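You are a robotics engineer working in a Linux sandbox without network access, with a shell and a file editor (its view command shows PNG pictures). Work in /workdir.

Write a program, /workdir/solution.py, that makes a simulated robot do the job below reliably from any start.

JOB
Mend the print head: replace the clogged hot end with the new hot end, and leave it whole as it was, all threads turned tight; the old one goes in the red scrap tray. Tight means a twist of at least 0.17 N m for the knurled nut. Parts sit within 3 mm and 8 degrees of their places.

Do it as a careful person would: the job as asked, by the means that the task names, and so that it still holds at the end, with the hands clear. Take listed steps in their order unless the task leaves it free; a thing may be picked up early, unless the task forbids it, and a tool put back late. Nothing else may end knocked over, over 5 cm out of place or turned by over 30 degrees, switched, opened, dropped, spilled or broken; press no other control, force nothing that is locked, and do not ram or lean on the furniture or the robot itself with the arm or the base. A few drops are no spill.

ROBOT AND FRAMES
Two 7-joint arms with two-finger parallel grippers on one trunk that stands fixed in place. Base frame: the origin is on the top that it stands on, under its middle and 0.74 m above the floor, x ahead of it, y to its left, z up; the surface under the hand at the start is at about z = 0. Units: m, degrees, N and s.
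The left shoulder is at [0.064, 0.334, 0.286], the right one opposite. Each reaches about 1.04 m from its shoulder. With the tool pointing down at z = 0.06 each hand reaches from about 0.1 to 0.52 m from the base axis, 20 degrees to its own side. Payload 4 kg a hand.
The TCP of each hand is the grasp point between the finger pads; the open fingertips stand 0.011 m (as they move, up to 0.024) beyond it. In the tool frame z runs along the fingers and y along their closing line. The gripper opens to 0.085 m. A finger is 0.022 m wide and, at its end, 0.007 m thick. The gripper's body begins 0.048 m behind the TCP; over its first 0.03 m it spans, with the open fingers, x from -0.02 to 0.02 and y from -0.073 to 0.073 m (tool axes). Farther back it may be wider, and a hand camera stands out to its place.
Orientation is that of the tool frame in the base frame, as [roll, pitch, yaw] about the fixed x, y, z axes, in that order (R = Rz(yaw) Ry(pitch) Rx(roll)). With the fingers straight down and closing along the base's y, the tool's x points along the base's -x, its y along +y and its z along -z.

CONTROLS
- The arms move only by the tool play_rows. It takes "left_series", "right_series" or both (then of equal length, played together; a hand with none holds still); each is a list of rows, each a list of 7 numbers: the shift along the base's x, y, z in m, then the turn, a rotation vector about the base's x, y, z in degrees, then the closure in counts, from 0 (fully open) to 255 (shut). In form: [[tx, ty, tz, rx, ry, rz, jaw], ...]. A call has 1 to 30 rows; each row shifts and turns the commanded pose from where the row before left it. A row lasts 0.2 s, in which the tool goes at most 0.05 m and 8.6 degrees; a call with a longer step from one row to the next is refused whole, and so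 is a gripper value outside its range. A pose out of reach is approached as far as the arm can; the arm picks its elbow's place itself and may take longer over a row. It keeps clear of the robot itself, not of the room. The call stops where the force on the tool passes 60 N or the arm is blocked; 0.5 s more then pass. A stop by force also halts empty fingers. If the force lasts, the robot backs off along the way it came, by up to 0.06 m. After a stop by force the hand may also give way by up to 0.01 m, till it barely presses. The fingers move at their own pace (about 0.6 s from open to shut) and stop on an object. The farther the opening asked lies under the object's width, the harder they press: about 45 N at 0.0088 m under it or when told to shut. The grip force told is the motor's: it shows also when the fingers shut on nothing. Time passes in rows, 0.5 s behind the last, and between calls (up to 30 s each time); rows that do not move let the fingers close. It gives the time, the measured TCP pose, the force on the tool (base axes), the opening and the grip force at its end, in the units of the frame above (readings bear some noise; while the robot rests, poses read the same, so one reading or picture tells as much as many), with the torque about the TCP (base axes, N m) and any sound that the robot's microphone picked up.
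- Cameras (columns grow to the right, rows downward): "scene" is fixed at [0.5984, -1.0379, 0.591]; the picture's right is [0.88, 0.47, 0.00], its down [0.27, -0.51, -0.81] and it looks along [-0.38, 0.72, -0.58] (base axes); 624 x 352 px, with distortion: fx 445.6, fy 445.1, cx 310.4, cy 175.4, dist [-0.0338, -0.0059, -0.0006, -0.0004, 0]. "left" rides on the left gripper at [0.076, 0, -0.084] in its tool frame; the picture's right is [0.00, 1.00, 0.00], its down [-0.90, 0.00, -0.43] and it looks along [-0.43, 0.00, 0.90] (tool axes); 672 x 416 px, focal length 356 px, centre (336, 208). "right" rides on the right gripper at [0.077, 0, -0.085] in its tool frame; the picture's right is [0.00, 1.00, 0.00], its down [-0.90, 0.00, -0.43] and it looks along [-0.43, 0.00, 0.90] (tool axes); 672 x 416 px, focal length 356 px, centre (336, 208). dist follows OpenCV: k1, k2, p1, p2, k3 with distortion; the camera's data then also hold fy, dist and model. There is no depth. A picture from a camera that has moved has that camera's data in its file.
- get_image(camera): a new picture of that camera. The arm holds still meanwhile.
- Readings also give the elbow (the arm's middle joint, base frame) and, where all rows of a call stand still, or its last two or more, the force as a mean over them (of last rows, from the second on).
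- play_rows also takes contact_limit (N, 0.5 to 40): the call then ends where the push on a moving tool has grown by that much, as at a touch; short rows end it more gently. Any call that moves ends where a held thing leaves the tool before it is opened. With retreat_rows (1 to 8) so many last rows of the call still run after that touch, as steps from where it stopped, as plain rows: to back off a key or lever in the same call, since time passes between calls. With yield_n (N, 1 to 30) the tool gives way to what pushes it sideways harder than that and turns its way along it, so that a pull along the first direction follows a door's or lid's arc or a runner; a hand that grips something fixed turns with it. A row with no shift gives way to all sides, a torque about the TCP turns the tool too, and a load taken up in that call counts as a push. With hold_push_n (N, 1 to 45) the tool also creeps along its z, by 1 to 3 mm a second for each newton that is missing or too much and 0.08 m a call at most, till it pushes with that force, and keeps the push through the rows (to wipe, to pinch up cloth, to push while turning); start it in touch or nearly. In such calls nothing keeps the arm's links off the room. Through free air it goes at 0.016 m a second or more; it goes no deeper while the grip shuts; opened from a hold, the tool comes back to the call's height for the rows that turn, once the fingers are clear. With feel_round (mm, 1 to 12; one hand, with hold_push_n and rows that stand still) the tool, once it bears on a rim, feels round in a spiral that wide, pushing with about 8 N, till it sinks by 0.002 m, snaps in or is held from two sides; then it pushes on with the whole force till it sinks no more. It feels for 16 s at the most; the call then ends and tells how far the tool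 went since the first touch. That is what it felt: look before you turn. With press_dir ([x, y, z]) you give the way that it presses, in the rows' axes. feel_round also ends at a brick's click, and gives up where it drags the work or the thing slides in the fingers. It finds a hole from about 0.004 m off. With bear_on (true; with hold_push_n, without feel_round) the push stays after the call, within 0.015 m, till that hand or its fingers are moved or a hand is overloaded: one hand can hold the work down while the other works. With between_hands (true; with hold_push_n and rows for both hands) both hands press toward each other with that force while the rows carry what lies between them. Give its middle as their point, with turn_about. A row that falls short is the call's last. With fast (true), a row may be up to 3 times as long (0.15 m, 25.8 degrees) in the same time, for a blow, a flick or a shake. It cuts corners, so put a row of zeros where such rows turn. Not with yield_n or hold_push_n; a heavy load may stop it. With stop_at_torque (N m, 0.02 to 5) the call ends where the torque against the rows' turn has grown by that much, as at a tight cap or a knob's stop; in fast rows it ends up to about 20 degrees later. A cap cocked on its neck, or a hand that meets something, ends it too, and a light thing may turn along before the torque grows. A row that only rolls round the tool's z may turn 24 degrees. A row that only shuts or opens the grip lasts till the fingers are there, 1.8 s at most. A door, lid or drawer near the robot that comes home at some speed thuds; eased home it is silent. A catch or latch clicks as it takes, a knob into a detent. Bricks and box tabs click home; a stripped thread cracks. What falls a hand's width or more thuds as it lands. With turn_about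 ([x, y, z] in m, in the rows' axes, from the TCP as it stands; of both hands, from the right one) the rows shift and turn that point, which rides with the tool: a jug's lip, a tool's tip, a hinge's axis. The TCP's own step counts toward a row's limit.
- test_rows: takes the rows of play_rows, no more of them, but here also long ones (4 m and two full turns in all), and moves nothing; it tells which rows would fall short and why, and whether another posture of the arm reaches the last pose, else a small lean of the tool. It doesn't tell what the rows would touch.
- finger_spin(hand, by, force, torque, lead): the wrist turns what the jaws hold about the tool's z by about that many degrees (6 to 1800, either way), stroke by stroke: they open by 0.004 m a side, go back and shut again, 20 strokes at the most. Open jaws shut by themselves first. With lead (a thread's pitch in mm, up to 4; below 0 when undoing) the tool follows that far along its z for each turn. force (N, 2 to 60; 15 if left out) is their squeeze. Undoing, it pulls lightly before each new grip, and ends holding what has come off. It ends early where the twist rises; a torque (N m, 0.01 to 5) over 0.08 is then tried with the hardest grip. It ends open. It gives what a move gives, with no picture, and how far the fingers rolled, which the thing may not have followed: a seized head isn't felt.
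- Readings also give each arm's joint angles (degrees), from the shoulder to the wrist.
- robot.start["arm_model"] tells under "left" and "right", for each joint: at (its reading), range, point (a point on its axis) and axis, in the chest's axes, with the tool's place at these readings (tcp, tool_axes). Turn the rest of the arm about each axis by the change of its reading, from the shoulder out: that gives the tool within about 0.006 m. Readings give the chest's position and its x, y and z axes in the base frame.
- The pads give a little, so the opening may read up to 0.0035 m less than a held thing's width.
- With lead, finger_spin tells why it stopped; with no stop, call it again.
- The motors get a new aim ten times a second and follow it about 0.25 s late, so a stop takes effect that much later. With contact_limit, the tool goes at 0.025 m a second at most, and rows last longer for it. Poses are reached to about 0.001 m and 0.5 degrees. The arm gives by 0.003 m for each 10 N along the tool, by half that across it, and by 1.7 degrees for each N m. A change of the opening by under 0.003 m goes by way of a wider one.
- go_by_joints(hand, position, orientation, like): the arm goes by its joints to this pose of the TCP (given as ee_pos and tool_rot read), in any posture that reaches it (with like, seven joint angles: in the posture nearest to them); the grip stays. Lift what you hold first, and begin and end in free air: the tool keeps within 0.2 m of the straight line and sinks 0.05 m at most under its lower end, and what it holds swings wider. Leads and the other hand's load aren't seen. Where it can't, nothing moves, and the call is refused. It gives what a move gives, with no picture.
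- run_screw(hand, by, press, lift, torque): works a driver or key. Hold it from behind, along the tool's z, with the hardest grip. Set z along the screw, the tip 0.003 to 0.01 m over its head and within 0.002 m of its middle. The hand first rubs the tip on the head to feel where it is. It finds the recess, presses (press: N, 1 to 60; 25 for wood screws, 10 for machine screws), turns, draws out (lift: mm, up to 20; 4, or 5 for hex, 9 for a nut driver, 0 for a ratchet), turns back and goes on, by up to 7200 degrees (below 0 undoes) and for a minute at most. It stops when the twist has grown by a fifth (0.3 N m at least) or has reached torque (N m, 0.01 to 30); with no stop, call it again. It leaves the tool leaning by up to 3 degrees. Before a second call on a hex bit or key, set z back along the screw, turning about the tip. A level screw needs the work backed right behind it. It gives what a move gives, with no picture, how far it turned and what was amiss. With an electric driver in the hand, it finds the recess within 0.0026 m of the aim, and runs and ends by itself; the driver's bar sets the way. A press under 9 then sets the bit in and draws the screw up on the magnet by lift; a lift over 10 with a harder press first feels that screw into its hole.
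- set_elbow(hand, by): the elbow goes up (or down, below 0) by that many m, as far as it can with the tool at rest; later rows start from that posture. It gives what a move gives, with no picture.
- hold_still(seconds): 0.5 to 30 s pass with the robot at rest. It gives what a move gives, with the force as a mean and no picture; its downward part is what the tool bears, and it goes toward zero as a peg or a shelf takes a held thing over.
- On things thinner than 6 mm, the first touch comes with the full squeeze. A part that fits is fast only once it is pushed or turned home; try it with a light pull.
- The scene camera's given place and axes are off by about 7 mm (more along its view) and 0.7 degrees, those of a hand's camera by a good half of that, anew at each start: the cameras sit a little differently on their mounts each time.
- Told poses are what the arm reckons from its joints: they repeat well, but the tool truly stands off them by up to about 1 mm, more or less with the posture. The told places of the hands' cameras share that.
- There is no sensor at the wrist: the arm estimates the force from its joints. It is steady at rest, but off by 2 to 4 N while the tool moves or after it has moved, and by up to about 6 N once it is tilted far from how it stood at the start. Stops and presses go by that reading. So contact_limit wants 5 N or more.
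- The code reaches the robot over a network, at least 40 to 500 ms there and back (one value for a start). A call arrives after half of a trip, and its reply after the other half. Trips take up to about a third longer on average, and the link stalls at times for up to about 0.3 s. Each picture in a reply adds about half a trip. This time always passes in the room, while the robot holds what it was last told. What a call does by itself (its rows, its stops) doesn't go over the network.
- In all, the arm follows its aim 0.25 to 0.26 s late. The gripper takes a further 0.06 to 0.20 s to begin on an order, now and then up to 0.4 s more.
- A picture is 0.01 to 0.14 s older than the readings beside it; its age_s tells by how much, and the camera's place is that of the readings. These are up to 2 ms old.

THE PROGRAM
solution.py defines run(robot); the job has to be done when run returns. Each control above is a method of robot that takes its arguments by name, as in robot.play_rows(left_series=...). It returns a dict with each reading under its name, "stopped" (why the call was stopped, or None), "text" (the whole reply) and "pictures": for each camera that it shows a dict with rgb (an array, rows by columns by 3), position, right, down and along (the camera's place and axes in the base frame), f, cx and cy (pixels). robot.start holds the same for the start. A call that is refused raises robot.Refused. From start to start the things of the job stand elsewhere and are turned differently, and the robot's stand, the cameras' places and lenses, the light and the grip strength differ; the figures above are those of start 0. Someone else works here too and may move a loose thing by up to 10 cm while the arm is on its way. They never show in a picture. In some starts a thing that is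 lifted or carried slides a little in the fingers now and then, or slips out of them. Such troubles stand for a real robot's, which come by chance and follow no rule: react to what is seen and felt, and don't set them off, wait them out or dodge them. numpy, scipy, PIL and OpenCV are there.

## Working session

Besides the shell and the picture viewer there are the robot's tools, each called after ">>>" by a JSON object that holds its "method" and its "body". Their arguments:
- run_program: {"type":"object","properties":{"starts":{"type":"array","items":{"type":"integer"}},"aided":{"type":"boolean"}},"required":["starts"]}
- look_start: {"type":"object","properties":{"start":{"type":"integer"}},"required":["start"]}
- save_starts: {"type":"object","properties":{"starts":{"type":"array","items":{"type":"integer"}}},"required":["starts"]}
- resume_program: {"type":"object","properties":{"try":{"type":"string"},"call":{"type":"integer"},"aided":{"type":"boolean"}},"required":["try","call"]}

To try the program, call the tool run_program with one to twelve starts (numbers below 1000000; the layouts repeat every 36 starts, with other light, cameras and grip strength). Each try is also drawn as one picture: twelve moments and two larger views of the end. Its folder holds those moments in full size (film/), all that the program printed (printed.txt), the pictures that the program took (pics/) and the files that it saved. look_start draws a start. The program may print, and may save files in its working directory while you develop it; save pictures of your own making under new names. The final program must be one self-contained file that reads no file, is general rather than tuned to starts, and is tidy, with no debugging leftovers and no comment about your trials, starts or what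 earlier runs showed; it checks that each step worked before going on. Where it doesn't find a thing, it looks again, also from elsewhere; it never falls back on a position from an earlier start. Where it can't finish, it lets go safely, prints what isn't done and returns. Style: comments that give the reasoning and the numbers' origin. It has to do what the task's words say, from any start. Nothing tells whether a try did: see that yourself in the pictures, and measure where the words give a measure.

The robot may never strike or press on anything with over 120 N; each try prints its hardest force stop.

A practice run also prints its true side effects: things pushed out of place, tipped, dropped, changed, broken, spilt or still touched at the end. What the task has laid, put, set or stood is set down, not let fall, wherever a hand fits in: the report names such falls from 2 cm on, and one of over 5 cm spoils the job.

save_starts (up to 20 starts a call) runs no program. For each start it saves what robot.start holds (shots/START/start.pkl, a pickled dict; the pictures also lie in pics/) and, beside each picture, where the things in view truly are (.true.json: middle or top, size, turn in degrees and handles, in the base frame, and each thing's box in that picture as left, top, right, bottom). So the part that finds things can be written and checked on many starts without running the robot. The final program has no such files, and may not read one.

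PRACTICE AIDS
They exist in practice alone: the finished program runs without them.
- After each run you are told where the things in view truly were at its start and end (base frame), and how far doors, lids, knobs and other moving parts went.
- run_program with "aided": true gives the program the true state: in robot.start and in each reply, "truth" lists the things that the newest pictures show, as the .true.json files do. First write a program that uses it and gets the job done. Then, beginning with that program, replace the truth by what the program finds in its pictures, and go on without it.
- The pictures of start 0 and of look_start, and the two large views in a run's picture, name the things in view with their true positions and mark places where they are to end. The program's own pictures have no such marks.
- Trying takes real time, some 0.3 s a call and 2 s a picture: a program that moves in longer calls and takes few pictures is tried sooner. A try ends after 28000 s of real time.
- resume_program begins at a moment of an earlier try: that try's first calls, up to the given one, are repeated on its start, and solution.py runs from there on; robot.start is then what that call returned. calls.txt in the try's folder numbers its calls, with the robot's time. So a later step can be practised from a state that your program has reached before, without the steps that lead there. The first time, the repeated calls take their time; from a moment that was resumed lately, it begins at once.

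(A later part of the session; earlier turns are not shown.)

```bash
cd /workdir && cat src/40_arm.py src/45_room.py src/50_mover.py
```

```text
# ---------------------------------------------------------------------------
# An arm with its hand and camera
# ---------------------------------------------------------------------------

UPPER_ARM, FOREARM, WRIST_TO_TCP = 0.4208, 0.3143, 0.3095    # from robot.start['arm_model']
WIDE_OPEN = 0.085
TOUCH = 6      # N; the force reading is off by up to 4 N on the move
HIGH = 0.34    # the leaflet, the tallest thing on the table, ends at 0.265


def downward(heading, lean=0.0):
    """Fingers down with the camera toward a heading, then leant about the closing line."""
    return turn(z=heading) @ turn(x=180) @ turn(y=lean)


def line(start, end, count):
    """Even steps from one pose to another, both included."""
    rotation = turn_between(start, end)
    return [shift(*(start + share * (end - start))[:3, 3]) @ turn(*share * rotation) @ shift(*-start[:3, 3]) @ start
            for share in np.linspace(0, 1, count + 1)]


def paced(curve, stops, step):
    """A path through the stops, in rows of at most this step and 8 of the 8.6 degrees allowed."""
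    path = [stops[0]]
    for start, end in zip(stops, stops[1:]):
        fine = curve(start, end, 12)
        rows = max(max(np.linalg.norm((b - a)[:3, 3]) / step, angle_between(a, b) / 8)
                   for a, b in zip(fine, fine[1:]))
        path += curve(start, end, int(12 * rows) + 1)[1:]
    return path


class Arm:
    def __init__(self, robot, name):
        self.robot, self.name = robot, name
        points = robot.start['arm_model'][name]['point']
        self.shoulder = np.r_[points[0][:2], points[1][2]] + robot.start['chest position']
        self.jaw = 0.0
        self.part = self.hold = None    # what it holds, and that part's pose in the tool's frame
        self.refused = []               # poses to which no way was found
        self.read(robot.start)
        self.mount = inverse(self.pose) @ told_camera(robot.start['pictures'][name])
        self.rest_azimuth, self.resting = self.posture(self.pose)[0], False

    def read(self, reply):
        self.pose = shift(*reply[f'{self.name}_ee_pos'])
        self.pose[:3, :3] = Rotation.from_euler('xyz', reply[f'{self.name}_tool_rot'], degrees=True).as_matrix()
        self.opening = reply[f'{self.name}_grip_width']
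        self.force = np.array(reply[f'{self.name}_force'])
        self.torque = np.array(reply[f'{self.name}_wrist_torque'])
        self.stopped = reply['stopped'] or ''
        if self.part and ('left the tool' in self.stopped or self.opening < 0.6 * self.part.width):
            part, self.part = self.part, None
            part.pose = self.pose @ self.hold
            raise part.lost(f'slipped out of the {self.name} hand')

    def rows(self, path):
        """The argument of play_rows or test_rows for a path that begins where the hand is."""
        return {f'{self.name}_series': [np.r_[(b - a)[:3, 3], turn_between(a, b), self.jaw].tolist()
                                        for a, b in zip(path, path[1:])]}

    def play(self, path, **limits):
        """Follows a path and tells whether one of the given limits ended it."""
        self.resting = False
        for first in range(0, len(path) - 1, 30):
            self.read(self.robot.play_rows(**self.rows(path[first:first + 31]), **limits))
            if self.stopped and not limits:
                raise Trouble(f'the {self.name} arm was stopped: {self.stopped}')
            if self.stopped:
                return True
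        return False

    def can_follow(self, path):
        picks = np.unique(np.linspace(0, len(path) - 1, 31).round().astype(int))
        return 'fall short' not in self.robot.test_rows(**self.rows([path[i] for i in picks]))['text']

    def move(self, goal, step=0.02, **limits):
        return self.play(paced(line, [self.pose, goal], step), **limits)

    def wait(self):
        """Right after a move the reading may still be 0.8 mm from where the hand comes to rest."""
        self.read(self.robot.hold_still(seconds=0.5))

    def settle(self, goal):
        """Takes out what is left of a move's error; the joints stick below about 0.3 mm."""
        for _ in range(3):
            self.wait()
            if apart(self.pose, goal) < 0.25 * MM and np.linalg.norm(turn_between(self.pose, goal)) < 0.3:
                return
            self.move(goal)
        self.wait()

    def home_in(self, goal):
        """Comes down to a pose and tells whether it touched something on the way.

        Joint friction drags a sinking hand up to 1 mm aside. Each stage takes that out
        while going on downward, so that the friction stays as it is.
        """
        for above in (4 * MM, 2 * MM, 0):
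            if self.move(raised(goal, above), 3 * MM, contact_limit=TOUCH + 2):
                return True
        return False

    def spin(self, **options):
        """Turns what is between the fingers and tells whether it resisted with the twist asked for."""
        self.read(self.robot.finger_spin(hand=self.name, **options))
        return 'rose to the torque' in self.stopped

    def set_jaw(self, opening):
        """Sets the opening for the rows that follow."""
        self.jaw = float(np.clip(255 * (1 - opening / WIDE_OPEN), 0, 255))

    def open_to(self, opening):
        self.set_jaw(opening)
        self.play([self.pose] * 3)

    def picture(self):
        self.wait()
        return View(self.robot.get_image(camera=self.name)['pictures'][self.name], self)

    def posture(self, tool):
        """A pose as the arm has it: the wrist's azimuth and radius round the shoulder, the
        TCP's height, the hand's lean (two numbers) and its twist, which joint 7 takes up."""
        wrist = (tool @ shift(z=-WRIST_TO_TCP))[:3, 3] - self.shoulder
        local = turn(z=-bearing(wrist)) @ tool @ turn(x=180)
        lean = unit(np.cross(UP, local[:3, 2])) * tilt(local)
        twist = bearing((turn(*-lean) @ local)[:, 0])
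        return np.r_[bearing(wrist), np.hypot(*wrist[:2]), tool[2, 3], lean[:2], twist]

    def pose_of(self, azimuth, radius, z, lean_x=0.0, lean_y=0.0, twist=0.0):
        wrist = shift(*self.shoulder) @ turn(z=azimuth) @ shift(x=radius)
        return at_height(wrist @ turn(lean_x, lean_y) @ downward(twist) @ shift(z=WRIST_TO_TCP), z)

    def rest_pose(self):
        return self.pose_of(self.rest_azimuth, 0.37, HIGH)

    def nearest_first(self, twists):
        return sorted(twists, reverse=bool(self.posture(self.pose)[5] > 0))

    def swing(self, start, end, count):
        """A path round the shoulder: it stays in reach and never winds the wrist past its end."""
        return [self.pose_of(*p) for p in np.linspace(self.posture(start), self.posture(end), count + 1)]

    def strain(self, tools):
        """For a stack of poses, how near the arm is to a limit: 0 at ease, 1 at the limit."""
        wrist = tools[:, :3, 3] - WRIST_TO_TCP * tools[:, :3, 2] - self.shoulder
        span, along = np.linalg.norm(wrist, axis=1), unit(wrist)
        ahead = ((UPPER_ARM ** 2 - FOREARM ** 2) / span + span)[:, None] / 2
        elbow = ahead * along + np.sqrt(np.maximum(UPPER_ARM ** 2 - ahead ** 2, 0)) * unit(UP - along * along[:, 2:])
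        forearm, outward = (np.einsum('ni,nij->jn', unit(v), tools[:, :3, :3])
                            for v in (wrist - elbow, wrist * [1, 1, 0]))
        bend = np.degrees(np.arccos(forearm[2]))
        # The joints end at spans of 0.245 and 0.735 m, a bend of 117 and a twist of 175 degrees.
        # With hardly any bend the wrist is singular and has to spin to follow the hand.
        measures = ((span, 0.33, 0.27), (span, 0.66, 0.72), (bend, 95, 113), (bend, 25, 8),
                    (abs(bearing(forearm)), 100, 155), (abs(bearing(outward)), 100, 155),
                    (abs(bearing(wrist.T)), 85, 105))
        return np.max([(value - easy) / (limit - easy) for value, easy, limit in measures], axis=0).clip(0)


# ---------------------------------------------------------------------------
# Parts, the ways to hold them, and what the hands must keep clear of
# ---------------------------------------------------------------------------

LEANS = range(-40, 51, 10)    # the two ends are a quarter turn apart, which rights a fallen part
UPRIGHT, UPSIDE_DOWN = np.eye(4), turn(y=180)
ON_EDGE = [turn(x=90), turn(x=-90), turn(y=90), turn(y=-90)]
PAD = np.array([[x, 0, -back] for x in range(-10, 11, 2) for back in range(0, 37, 2) if abs(x) - back < 9]) * MM


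class Part:
    """A loose part. closings are the turns of the hand, about the part's z, at which the
    pads lie on two of its faces; the fingertips stay tip_gap mm above its underside."""

    def __init__(self, name, shape, colours, closings, tip_gap):
        self.name, self.shape, self.colours = name, shape, colours
        self.closings, self.tip_gap = closings, tip_gap * MM
        self.width, self.height = 2 * shape.high[0], shape.high[2]
        self.radius = np.linalg.norm(shape.corners[:, :2], axis=1).max()
        self.opening = self.width + 0.012
        self.middle = UP * self.height / 2
        self.points = np.array(list(itertools.product(*np.linspace(shape.low, shape.high, 4).T)))
        self.pose = self.last_seen = self.seat = None    # no pose while it is held or lost

    def lost(self, why):
        """Forgets where it is, so that it will be searched for, and gives the trouble to raise."""
        self.pose, self.last_seen = None, self.pose
        return Trouble(f'the {self.name} {why}')

    def on_stud(self):
        return self.shape is NUT and self.pose is not None and apart(self.pose, self.seat) < 2 * MM \
            and tilt(self.pose) < 8 and (self.pose - self.seat)[2, 3] < 7 * MM

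    def seated(self):
        """Well within the 3 mm and 8 degrees that the job allows; a nut may stop at any turn."""
        return (self.pose is not None and np.linalg.norm((self.pose - self.seat)[:3, 3]) < 2 * MM
                and (tilt(self.pose) if self.shape is NUT else angle_between(self.pose, self.seat)) < 5)

    def plainest(self, pose):
        """Of the poses that look alike, a hot end's more upright one, and a nut's with x level."""
        if self.shape is NUT:
            return pose @ turn(z=bearing(pose[2, :2]) + 90)
        if self.shape in (NEW_HOT_END, OLD_HOT_END) and tilt(pose) > 90:
            return pose @ shift(z=self.height) @ UPSIDE_DOWN
        return pose

    def held_square(self, hold):
        """Whether it sits straight enough in the fingers to be fitted; a nut is spun about their axis."""
        off_axis, lean = (1.2 * MM, 4) if self.shape is NUT else (6 * MM, 10)
        return abs(apply(hold, self.middle)[0]) < off_axis and tilt(hold) > 180 - lean

    def grips(self, pose, leans=LEANS):
        """The tool's poses, in the part's frame, that take it from above as it lies."""
        level = min([UPRIGHT, UPSIDE_DOWN] + ON_EDGE, key=lambda attitude: tilt(pose @ attitude.T))
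        middle, heights = apply(level, self.middle), apply(level, self.shape.corners)[:, 2]
        grips = []
        for closing, lean in itertools.product(self.closings, leans):
            across = (level @ turn(z=closing))[:3, 0]
            if abs(across[2]) < 0.01:
                tool = downward(bearing(across) + 90, lean)
                pad = apply(tool, PAD + UP * tip_reach(self.width))
                rise = max(heights.min() + self.tip_gap, middle[2] - 0.012) - pad[:, 2].min()
                # The patch of the pad that meets the part is centred on it.
                touch = pad[pad[:, 2] + rise < heights.max()].mean(axis=0)
                grips.append(level.T @ shift(*(middle - touch)[:2], rise) @ tool)
        return np.array(grips).reshape(-1, 4, 4)


def hand_balls(opening):
    """Rows of (x, y, z, radius) that fill the hand, in the tool's frame."""
    tip, gap = tip_reach(opening) / MM, opening / 2 / MM
    finger = np.array([*itertools.product((-7.5, 0, 7.5), [gap + 3.5], tip - np.array([4, 13, 23, 33]), [3.5]),
                       *itertools.product((-3, 3), [gap + 9], tip - np.array([16, 26, 36]), [5.5]),
                       *itertools.product((-5, 5), (gap + 10, gap + 23), [tip - 51], [10]),
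                       *itertools.product((-7, 7), (22, 40, 56), [-72], [14])])
    body = [(0, 0, -68, 20), (0, 0, -115, 44), (-60, 0, -105, 30)] + [(0, 0, -z, 50) for z in (160, 210, 260, 310)]
    cameras = [(77, 0, -92, 28), (65, -25, -165, 28), (65, 25, -165, 28)]
    return np.vstack([finger, finger * [1, -1, 1, 1], body, cameras]) * MM


def block(pose, half_x, half_y, top, margin=0.0):
    """An obstacle in mm that reaches down into the table, with a margin all round."""
    high = np.array([half_x, half_y, top]) * MM
    return inverse(pose), np.r_[-high[:2], -1], high, margin * MM


TABLE = block(np.eye(4), 2000, 2000, 0)


def distances(blocks, points):
    """From each block to each of the points."""
    for into, low, high, margin in blocks:
        local = apply(into, points)
        yield np.linalg.norm(local - local.clip(low, high), axis=-1) - margin


def clearances(blocks, tools, balls):
    """For each block and pose of the tool, the gap that the balls leave."""
    return np.array([(gaps - balls[:, 3]).min(axis=-1) for gaps in distances(blocks, apply(tools, balls[:, :3]))])


class Room:
    """What is known of the things on the table."""

    def __init__(self, arms):
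        self.arms = arms
        self.nuts = [Part(f'{which} nut', NUT, [YELLOW], range(0, 360, 30), 2.5) for which in ('first', 'second')]
        self.guard = Part('fan guard', GUARD, [YELLOW], range(0, 360, 90), 2)
        self.fan = Part('fan', FAN, [DARK], range(0, 360, 90), 3)
        self.clamp = Part('clamp', CLAMP, [TEAL], (0, 180), 4)
        self.old = Part('clogged hot end', OLD_HOT_END, [BROWN], (0, 180), 5)
        self.new = Part('new hot end', NEW_HOT_END, [RED, BLUE], (0, 180), 5)
        self.parts = self.nuts + [self.guard, self.fan, self.clamp, self.old, self.new]
        self.head = self.leaflet = self.tray = self.places = self.place_room = None

    def posts(self, arm=None):
        """The robot as obstacles for an arm: the trunk, the arms' columns and the other arm at
        rest, all as wide as the robot itself keeps clear of them."""
        posts = [block(shift(*xy), 0, 0, 1000, 60) for xy in [(0, 0)] + [a.shoulder[:2] for a in self.arms]]
        return posts + [block(shift(*other.shoulder) @ turn(z=other.rest_azimuth) @ shift(x=0.23), 230, 0, 1000, 60)
                        for other in self.arms if arm and other is not arm]

    def set_head(self, head):
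        """Places the whole head, with its parts in their seats."""
        self.head = head
        seats = [(*stud, NUT_Z) for stud in STUDS] + [(0, 0, z) for z in (GUARD_Z, FAN_Z, CLAMP_Z)]
        for part, seat in zip(self.parts, seats):
            part.pose = part.seat = head @ shift(*np.multiply(seat, MM))

    def margin_in_tray(self, poses):
        """How far the old hot end in these poses stays from the walls; inside, the tray is 92 by 122 mm."""
        corners = apply(inverse(self.tray) @ poses, OLD_HOT_END.corners)
        return ([0.046, 0.061] - np.abs(corners[..., :2])).min(axis=(-1, -2))

    def others(self, part):
        return [other for other in self.parts if other is not part and other.pose is not None]

    def blocks(self, without=None):
        """The things on the table as obstacles."""
        blocks = [(inverse(part.pose), part.shape.low, part.shape.high, 0) for part in self.others(without)]
        if self.head is not None:
            blocks += [block(self.head, 130, 10, 23, 1), block(self.head, 42, 50, 34),
                       block(self.head, 26, 26, CLAMP_Z)]
            blocks += [block(self.head @ shift(x=x * MM), 13, 33, 8) for x in (-116, 116)]    # the rail's feet
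            blocks += [block(self.head @ shift(x * MM, y * MM), 2, 2, STUD_TIP_Z) for x, y in STUDS]
        if self.leaflet is not None:
            blocks.append(block(self.leaflet @ SHEET_LEAN @ shift(y=0.149), 210, 149, 0, 12))
        if self.tray is not None:
            blocks.append(block(self.tray, 50, 65, 4))
            blocks += [block(self.tray @ shift(x=x * MM), 2, 65, 22, 2) for x in (-48, 48)]
            blocks += [block(self.tray @ shift(y=y * MM), 50, 2, 22, 2) for y in (-63, 63)]
        return blocks

    def effort(self, arm, tools, opening, without=None):
        """How awkward each of an array of poses is for an arm; infinite where it is impossible."""
        stack, balls = tools.reshape(-1, 4, 4), hand_balls(opening)
        strain = arm.strain(stack)
        for refused in arm.refused:
            strain[(apart(stack, refused) < 0.02) & (angle_between(stack, refused) < 12)] = 1
        effort = np.where(strain < 1, 2 * strain ** 2 + np.arccos(np.clip(-stack[:, 2, 2], -1, 1)), np.inf)
        blocks = self.blocks(without) + self.posts(arm) + [TABLE]
        for some in np.array_split(np.flatnonzero(strain < 1), len(stack) // 1000 + 1):
            gaps = clearances(blocks, stack[some], balls)
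            effort[some] += np.where(gaps > 1 * MM, (1 - gaps / 0.02).clip(0) ** 2, np.inf).sum(axis=0)
        return effort.reshape(tools.shape[:-2])

    def spots(self, part, attitude=UPRIGHT):
        """Poses on bare table with room round the part for the open fingers."""
        points = np.c_[self.places, np.zeros(len(self.places))]
        room = np.min(list(distances(self.blocks(part) + self.posts(), points)), axis=0)
        free = (self.place_room > part.radius + 0.008) & (room > part.radius + 0.022)
        turns = np.array([lying(part.shape, turn(z=yaw) @ attitude, (0, 0)) for yaw in range(0, 360, 30)])
        return np.array([shift(*place) @ turns for place in self.places[free]]).reshape(-1, 4, 4)

    def things(self, without=None):
        """(shape, pose) of what may hide a part or be mistaken for it."""
        things = [(part.shape, part.pose) for part in self.others(without)]
        things += [(CARRIAGE, self.head), (TRAY, self.tray)]
        if self.leaflet is not None:
            things.append((SHEET, self.leaflet @ SHEET_LEAN))
        return [(shape, pose) for shape, pose in things if pose is not None and shape is not without]

    def out_of_sight(self, eye, points, without=None):
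        return np.any([shape.hides(apply(inverse(pose), eye), apply(inverse(pose), points))
                       for shape, pose in self.things(without)], axis=0)

    def hidden(self, view, without=None):
        """The pixels that the fingers or other known things account for."""
        hidden = view.fingers.copy()
        for shape, pose in self.things(without):
            colours = range(9) if shape is SHEET else [prism.colour for prism in shape.prisms if prism.colour]
            hidden |= grown(view.cover(shape, pose), 4) & np.isin(view.colours, [*colours, DARK])
        return hidden


# ---------------------------------------------------------------------------
# Getting about
# ---------------------------------------------------------------------------

class Mover:
    """Takes one hand at a time through free air while the other rests out of the way."""

    def __init__(self, arms, room):
        self.arms, self.room = arms, room

    def travel(self, arm, goal):
        for other in self.arms:
            if other is not arm:
                self.rest(other)
        self._go(arm, goal)

    def rest(self, arm):
        if not arm.resting:
            self._go(arm, arm.rest_pose())
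            arm.resting = True

    def _go(self, arm, goal):
        path = next(filter(arm.can_follow, self._routes(arm, goal)), None)
        if path:
            arm.play(path)
        if np.linalg.norm((goal - arm.pose)[:3, 3]) > 4 * MM or angle_between(goal, arm.pose) > 3:
            arm.refused.append(goal)
            raise Trouble(f'the {arm.name} hand cannot get to {goal[:3, 3].round(3)}')

    def _routes(self, arm, goal):
        """Up, across and down, no higher than the things on the way need. The second route
        draws the wrist to mid reach, where it can turn clear of the robot's posts."""
        start, balls, blocks = arm.pose, hand_balls(arm.opening), self.room.blocks() + [TABLE]
        balls = np.vstack([balls, np.c_[apply(arm.hold, arm.part.points), np.zeros(len(arm.part.points))]
                           if arm.part else hand_balls(WIDE_OPEN * (1 - arm.jaw / 255))])
        step = 0.015 if arm.part else 0.035
        drawn_in = [arm.pose_of(p[0], 0.48, *p[2:]) for p in map(arm.posture, (start, goal))]
        for stops in ([start, goal], [start, *drawn_in, goal]):
            across = np.array(paced(arm.swing, stops, step))
            gaps = clearances(self.room.posts(arm), across, balls).min(axis=0)
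            if gaps.min() < min(0, gaps[0], gaps[-1]):
                continue
            heights, low = across[:, 2, 3], np.arange(len(across))
            while len(low):
                low = low[(clearances(blocks, across[low], balls).min(axis=0) < 0.012) & (heights[low] < HIGH)]
                heights[low] += 0.005
            # One hump, begun a little early because the arm cuts corners.
            early = ndimage.maximum_filter1d(heights, 3)
            heights[:] = np.minimum(np.maximum.accumulate(early), np.maximum.accumulate(early[::-1])[::-1])
            yield paced(line, [start, across[0], *across, across[-1], goal], 1.2 * step)

    def look_at(self, arm, point, like, without=None, backs=(0.07, 0.11, 0.16)):
        """A view of a point from a pose near to like, with nothing in the way.

        The camera's axis crosses the tool's 0.075 m beyond the TCP, so the tool is aimed at it.
        """
        choices = np.array(list(itertools.product(range(0, 360, 30), (0, 20, -20, 40), backs)))
        tools = np.array([shift(*point) @ downward(bearing(like[:, 1]) + 90 + swing, lean) @ shift(z=-back)
                          for swing, lean, back in choices])
        # Judged 15 mm lower than it is, so that a held part is clear as well.
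        costs = self.room.effort(arm, raised(tools, -0.015), WIDE_OPEN)
        costs += angle_between(tools, like) / 60 + 15 * choices[:, 2] + np.where(arm.strain(tools) < 1, 0, np.inf)
        ring = point + np.c_[circle(0.02, corners=8), np.zeros(8)]
        for i in np.flatnonzero(np.isfinite(costs)):
            costs[i] += 4 * self.room.out_of_sight((tools[i] @ arm.mount)[:3, 3], ring, without).mean()
        if np.isinf(costs.min()):
            raise Trouble(f'the {arm.name} hand cannot look at {point.round(3)}')
        self.travel(arm, tools[costs.argmin()])
        return arm.picture()

    def nearer_arm(self, point):
        """The arm that stands more at ease over a point."""
        def strain(arm):
            tool = shift(*point[:2], 0.12) @ downward(bearing(point - arm.shoulder))
            return arm.strain(tool[None])[0]
        return min(self.arms, key=strain)

    def look_round(self, point):
        """Four views from high over a point, a quarter turn apart: they cover 0.35 m all round."""
        arm = self.nearer_arm(point)
        offset = point - arm.shoulder
        for twist in arm.nearest_first((-135, -45, 45, 135)):
            poses = np.array([arm.pose_of(bearing(offset), radius, HIGH, twist=twist)
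                              for radius in np.arange(0.3, 0.59, 0.02)])
            clear = poses[clearances(self.room.posts(arm), poses, hand_balls(WIDE_OPEN)).min(axis=0) > 0.01]
            if len(clear):
                self.travel(arm, clear[apart(clear, shift(*point)).argmin()])
                yield arm.picture()
```

```bash
cd /workdir && cat src/55_finder.py src/60_handler.py
```

```text
# ---------------------------------------------------------------------------
# Finding things, and finding them again
# ---------------------------------------------------------------------------

LYING = [turn(z=yaw) @ attitude for attitude in [UPRIGHT, UPSIDE_DOWN] + ON_EDGE for yaw in range(0, 360, 15)]
ASKEW = [turn(*vector) for vector in Rotation.random(400, 0).as_rotvec(degrees=True)]
RECOGNISED = 0.55    # a part in its true pose has a likeness of 0.7 to 0.9, anything else under 0.5


class Sighting:
    """Some views of a part, with what other things account for masked out."""

    def __init__(self, room, part, views):
        self.shape, self.views = part if part is TRAY else part.shape, views
        self.hidden = [room.hidden(view, part) for view in views]
        own = [prism.colour for prism in self.shape.prisms if prism.colour] + [DARK]
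        self.covered = [view.fingers | ~grown(~hidden | np.isin(view.colours, own), 2)
                        for view, hidden in zip(views, self.hidden)]

    def overlap(self, pose):
        return np.mean([view.overlap(self.shape, pose, mask) for view, mask in zip(self.views, self.hidden)])

    def support(self, pose):
        return np.mean([view.support(self.shape, pose, mask) for view, mask in zip(self.views, self.covered)])

    def fitted(self, pose, spread, pivot=None):
        """(likeness, pose) after fitting the edges; colours and edges count alike."""
        pose = fit_pose(list(zip(self.views, self.covered)), self.shape, pose, np.add(spread, 0.01), pivot)
        return (self.overlap(pose) + self.support(pose)) / 2, pose

    def tracked(self, pose, spread, pivot=None):
        """The better fit: from where it is expected, or from where its colours lead."""
        near = self.fitted(pose, spread, pivot)
        steps = np.where(np.array(spread) >= 1, 2, 0) * spread
        far = self.fitted(climb(self.overlap, pose, steps, pivot)[1], spread, pivot)
        return far if far[0] > near[0] + 0.03 else near


def nearest_to_rays(eyes, points):
    """The place that is nearest to the sight lines from the eyes through the points."""
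    across = [np.eye(3) - np.outer(ray, ray) for ray in unit(np.subtract(points, eyes))]
    return np.linalg.solve(sum(across), sum(a @ eye for a, eye in zip(across, eyes)))


def hub_label(view, pose):
    """The print on the fan's hub as seen from straight above, scaled for correlation."""
    x, y = np.meshgrid(*[np.linspace(-6.5, 6.5, 33)] * 2)
    patch = sample(view.image.mean(axis=2), view.project(apply(pose, np.dstack([x, y, 15 + 0 * x]) * MM)))
    patch = cv2.GaussianBlur(patch, (0, 0), 1)[np.hypot(x, y) < 7.5]
    return unit(patch - patch.mean())


class Finder:
    def __init__(self, room, mover):
        self.room, self.mover = room, mover
        self.fan_label = None

    def wide_views(self, pose):
        """Views round where a thing was last, then round the head and both ends of its rail."""
        for centre in [pose] + [self.room.head @ shift(x=x) for x in (0, 0.22, -0.22)]:
            yield from self.mover.look_round(centre[:3, 3])

    def find_tray(self, views):
        for view in views:
            hidden = self.room.hidden(view, TRAY)
            for overlap, pose in find_by_colour(view, hidden, TRAY, [RED], LYING[:12])[:1]:
                whole = view.shows(view.project(apply(pose, TRAY.corners)), view.fingers).mean() > 0.6
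                if overlap > 0.7 and whole:
                    self.room.tray = fit_pose([(view, view.fingers)], TRAY, pose, [3, 3, 0.01, 0.01, 0.01, 3])
                    return
        raise Trouble('the scrap tray was not found')

    def check_tray(self, view):
        """Corrects the tray's pose from a close view, or looks round for it if it has gone."""
        likeness, pose = Sighting(self.room, TRAY, [view]).tracked(self.room.tray, [2, 2, 0, 0, 0, 2])
        if likeness > RECOGNISED:
            self.room.tray = pose
        else:
            self.find_tray(self.wide_views(self.room.tray))

    def glimpses(self, part, view):
        """(overlap, pose) for what may be the part lying on the table, the best first."""
        return find_by_colour(view, self.room.hidden(view, part), part.shape, part.colours, LYING)

    def check(self, arm, part, like):
        """Looks at a part where it should be, corrects its pose and returns the view.

        One view gives two of three directions: on a stud the height is open, elsewhere the place.
        """
        view = self.mover.look_at(arm, apply(part.pose, part.middle), like, part)
        spread = [0.3, 0.3, 2] if part.on_stud() else [2, 2, 0]
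        spread += [0, 0, 0 if part.shape is NUT and abs(part.pose[2, 2]) > 0.9 else 3]
        likeness, pose = Sighting(self.room, part, [view]).tracked(part.pose, spread)
        if likeness < RECOGNISED:
            raise part.lost('is not where it was')
        part.pose = self.by_label(part, pose, view)
        return view

    def by_label(self, part, pose, view):
        """Only its label tells the fan's four sides apart; it is learnt at the first look."""
        if part.shape is not FAN or tilt(pose) > 20:
            return pose
        if self.fan_label is None:
            self.fan_label = hub_label(view, pose)
        return max((pose @ turn(z=yaw) for yaw in range(0, 360, 90)),
                   key=lambda turned: hub_label(view, turned) @ self.fan_label)

    def search(self, part):
        """Finds a part that has fallen or was moved, however it lies."""
        for view in self.wide_views(part.last_seen):
            for overlap, pose in self.glimpses(part, view)[:2]:
                if overlap > 0.35 and self.examine(part, apply(pose, part.middle)):
                    return
        raise Trouble(f'the {part.name} was not found')

    def examine(self, part, point):
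        """Tells whether the part is near a point, and if so sets its pose from two close views."""
        arm = self.mover.nearer_arm(point)
        outward = bearing(point - arm.shoulder)
        views = [self.mover.look_at(arm, point, downward(outward + twist), part, (0.1, 0.14, 0.18))
                 for twist in (-60, 60)]
        sighting, middles = Sighting(self.room, part, views), []
        for view, hidden in zip(views, sighting.hidden):
            patches = [(area / (0.03 + np.linalg.norm(middle - point)), middle)
                       for middle, area in view.patches(part.colours, hidden, point[2])]
            if not patches:
                return False
            middles.append(best_first(patches)[0][1])
        middle = nearest_to_rays([view.camera[:3, 3] for view in views], middles)
        flat = [lying(part.shape, attitude, middle) for attitude in LYING]
        free = [shift(*middle) @ attitude @ shift(*-part.middle) for attitude in LYING + ASKEW]
        fits = []
        # Lying flat on the table is the simpler explanation, so it has a head start.
        for poses, spread, bonus in ((flat, [3, 3, 0, 0, 0, 5], 0.04), (free, [3, 3, 3, 6, 6, 6], 0)):
            for pose in sorted(poses, key=sighting.overlap)[-10:]:
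                likeness, pose = sighting.tracked(pose, spread, shift(*middle))
                fits.append((likeness + bonus, pose))
        likeness, pose = best_first(fits)[0]
        if likeness > RECOGNISED:
            part.pose = self.by_label(part, part.plainest(pose), views[-1])
        return likeness > RECOGNISED

    def measure_hold(self, arm):
        """Sees how a part sits between the pads: it can slide and swivel in their plane."""
        view = arm.picture()
        pivot = view.tool @ shift(z=tip_reach(arm.opening) - 0.005)
        spread = [2, 0.2, 2, 0.3, 3, 0 if arm.part.shape is NUT else 0.3]
        likeness, pose = Sighting(self.room, arm.part, [view]).tracked(view.tool @ arm.hold, spread, pivot)
        if likeness > 0.4:
            arm.hold = inverse(view.tool) @ pose
        view.fingers |= grown(view.cover(arm.part.shape, view.tool @ arm.hold), 4)
        return view


# ---------------------------------------------------------------------------
# Picking up, carrying and putting down
# ---------------------------------------------------------------------------

class Goal:
    """Poses in which a part may be put down, each with its cost, and who may do it how."""

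    def __init__(self, poses, costs, arms, leans=LEANS):
        self.poses, self.costs, self.arms, self.leans = np.asarray(poses), np.asarray(costs), arms, leans


class Handler:
    def __init__(self, arms, room, mover, finder):
        self.arms, self.room, self.mover, self.finder = arms, room, mover, finder

    def holder(self, part):
        return next((arm for arm in self.arms if arm.part is part), None)

    def account_for(self, part):
        if part.pose is None and not self.holder(part):
            self.finder.search(part)

    def ways(self, part, poses, goal):
        """For each arm: grips, and what it costs to take the part from each pose to the goal with each."""
        for arm in goal.arms:
            grips = part.grips(poses[0], goal.leans)
            sides = [(goal.poses, goal.costs[:, None]), (poses, 0)]
            # The shorter list goes first, to rule out grips before the long one is gone through.
            for places, _ in sorted(sides, key=lambda side: len(side[0]))[:1]:
                grips = grips[np.isfinite(self.room.effort(arm, places[:, None] @ grips, part.opening, part)).any(0)]
            give, take = (self.room.effort(arm, places[:, None] @ grips, part.opening, part) + costs
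                          for places, costs in sides)
            if len(grips):
                yield arm, grips, take + give.min(axis=0)

    def stopover(self, part, goal, attitudes=(UPRIGHT,)):
        """The best places on the table from which a part can be taken on to a goal."""
        poses, costs = np.zeros((0, 4, 4)), np.zeros(0)
        for attitude in attitudes:
            spots = self.room.spots(part, attitude)
            for _, _, cost in self.ways(part, spots, goal) if len(spots) else ():
                detour = apart(spots, goal.poses[0]) + apart(spots, self.room.head)
                poses, costs = np.vstack([poses, spots]), np.r_[costs, cost.min(axis=1) + 2 * detour]
        best = np.argsort(costs)[:np.isfinite(costs).sum()]
        return Goal(poses[best], costs[best], self.arms)

    def stages(self, part, goal):
        """The goal, then ever longer ways to it: by a change of grip or arm on the table, by
        two of them, and by standing on its edge first, which turns a part over."""
        yield goal
        for attitudes in ([UPRIGHT], [UPRIGHT], ON_EDGE):
            goal = self.stopover(part, goal, attitudes)
            yield goal

    def bring(self, part, goal):
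        """Carries a part until one hand holds it and can put it at the goal: (arm, pose there)."""
        for _ in range(6):
            to_choose_grip, to_choose_place = itertools.tee(self.stages(part, goal))
            arm = self.holder(part) or self.fetch(part, to_choose_grip)
            self.finder.measure_hold(arm)
            stage, pose = self.choose_place(arm, to_choose_place)
            if stage is goal:
                return arm, pose
            self.set_down(arm, pose)
        raise Trouble(f'no fitting grip on the {part.name} came about')

    def choose_grip(self, part, stages):
        for stage in stages:
            ways = [(-cost.min(), arm, grips[cost.argmin()])
                    for arm, grips, cost in self.ways(part, part.pose[None], stage) if np.isfinite(cost.min())]
            if ways:
                return best_first(ways)[0][1:]
        raise Trouble(f'no hand can take the {part.name} where it lies')

    def choose_place(self, arm, stages):
        for stage in stages:
            if arm in stage.arms and len(stage.poses) and (len(stage.leans) > 1 or arm.part.held_square(arm.hold)):
                tools = stage.poses @ inverse(arm.hold)
                costs = stage.costs + self.room.effort(arm, tools, arm.part.opening)
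                costs += angle_between(tools, arm.pose) / 300
                if np.isfinite(costs.min()):
                    return stage, stage.poses[costs.argmin()]
        raise Trouble(f'there is no place for the {arm.part.name} as it is held')

    def fetch(self, part, stages):
        """Picks a part up, after a fresh look at it, and returns the arm that has it."""
        self.account_for(part)
        arm, grip = self.choose_grip(part, stages)
        planned = part.pose
        arm.set_jaw(max(part.opening, 0.05))
        self.finder.check(arm, part, planned @ grip)
        if apart(planned, part.pose) > 0.01 or np.isinf(self.room.effort(arm, part.pose @ grip, part.opening, part)):
            raise Trouble(f'the {part.name} has moved')
        self.straddle(arm, part, part.pose @ grip)
        arm.open_to(0)
        if abs(arm.opening - part.width) > 0.004:    # the pads give by up to 3.5 mm
            self.let_go(arm, part)
            raise part.lost('was missed by the fingers')
        self.lift(arm, part, inverse(grip))
        return arm

    def headroom(self, part, pose):
        """How far a part, or the open fingers, must rise from there to be clear of it and the studs."""
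        heights = apply(pose, part.shape.corners)[:, 2]
        top = STUD_TIP_Z * MM if apart(pose, self.room.head) < 0.06 else 0
        return max(top, heights.max()) - heights.min() + 0.004

    def straddle(self, arm, part, tool):
        """Lowers the open fingers on both sides of a part."""
        above = raised(tool, self.headroom(part, part.pose))
        arm.set_jaw(part.opening)
        self.mover.travel(arm, above)
        arm.settle(above)
        if arm.move(tool, 4 * MM, contact_limit=TOUCH + 2) and arm.pose[2, 3] > tool[2, 3] + 2 * MM:
            arm.move(above)
            raise part.lost('does not let the fingers down beside it')
        arm.settle(tool)

    def lift(self, arm, part, hold):
        rise = self.headroom(part, part.pose) + 0.004
        arm.part, arm.hold, part.pose = part, hold, None
        if arm.move(raised(arm.pose, rise), 4 * MM, contact_limit=15):
            part.pose = arm.pose @ hold
            self.let_go(arm, part)
            raise Trouble(f'the {part.name} is caught')

    def let_go(self, arm, part):
        arm.part = None
        arm.open_to(max(part.opening, min(arm.opening + 0.008, WIDE_OPEN)))
        arm.move(raised(arm.pose, self.headroom(part, part.pose)), 0.008)

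    def set_down(self, arm, pose, last_look=None):
        """Lowers the held part until it is felt to stand, and lets go."""
        part, tool = arm.part, pose @ inverse(arm.hold)
        self.mover.travel(arm, raised(tool, 0.025))
        view = self.finder.measure_hold(arm)
        if last_look:
            last_look(view)
        gap = apply(arm.pose @ arm.hold, part.shape.corners)[:, 2].min() - apply(pose, part.shape.corners)[:, 2].min()
        tool = raised(arm.pose, -gap)
        if self.lower(arm, tool) > 4 * MM:
            arm.move(raised(arm.pose, 0.03), 0.008)
            self.room.place_room[np.linalg.norm(self.room.places - pose[:2, 3], axis=1) < 0.05] = 0
            raise Trouble(f'something lies where the {part.name} was to go')
        part.pose = lying(part.shape, pose, apply(arm.pose @ arm.hold, (part.shape.low + part.shape.high) / 2),
                          apply(pose, part.shape.corners)[:, 2].min())
        self.let_go(arm, part)

    def set_aside(self, arm):
        """Lays the held part on the nearest bare table."""
        spots = self.room.spots(arm.part)
        self.set_down(arm, self.choose_place(arm, [Goal(spots, 5 * apart(spots, arm.pose), [arm])])[1])

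    def lower(self, arm, tool, step=3 * MM):
        """Goes down to a touch at about this pose, and tells how far above it the hand stopped.

        A stop comes 0.25 s late and each mm beyond a touch adds 3 N, so the end is taken slowly.
        """
        if not arm.move(raised(tool, 3 * MM), step, contact_limit=TOUCH):
            arm.move(raised(arm.pose, -0.009), 0.8 * MM, contact_limit=TOUCH)
        return arm.pose[2, 3] - tool[2, 3]
```

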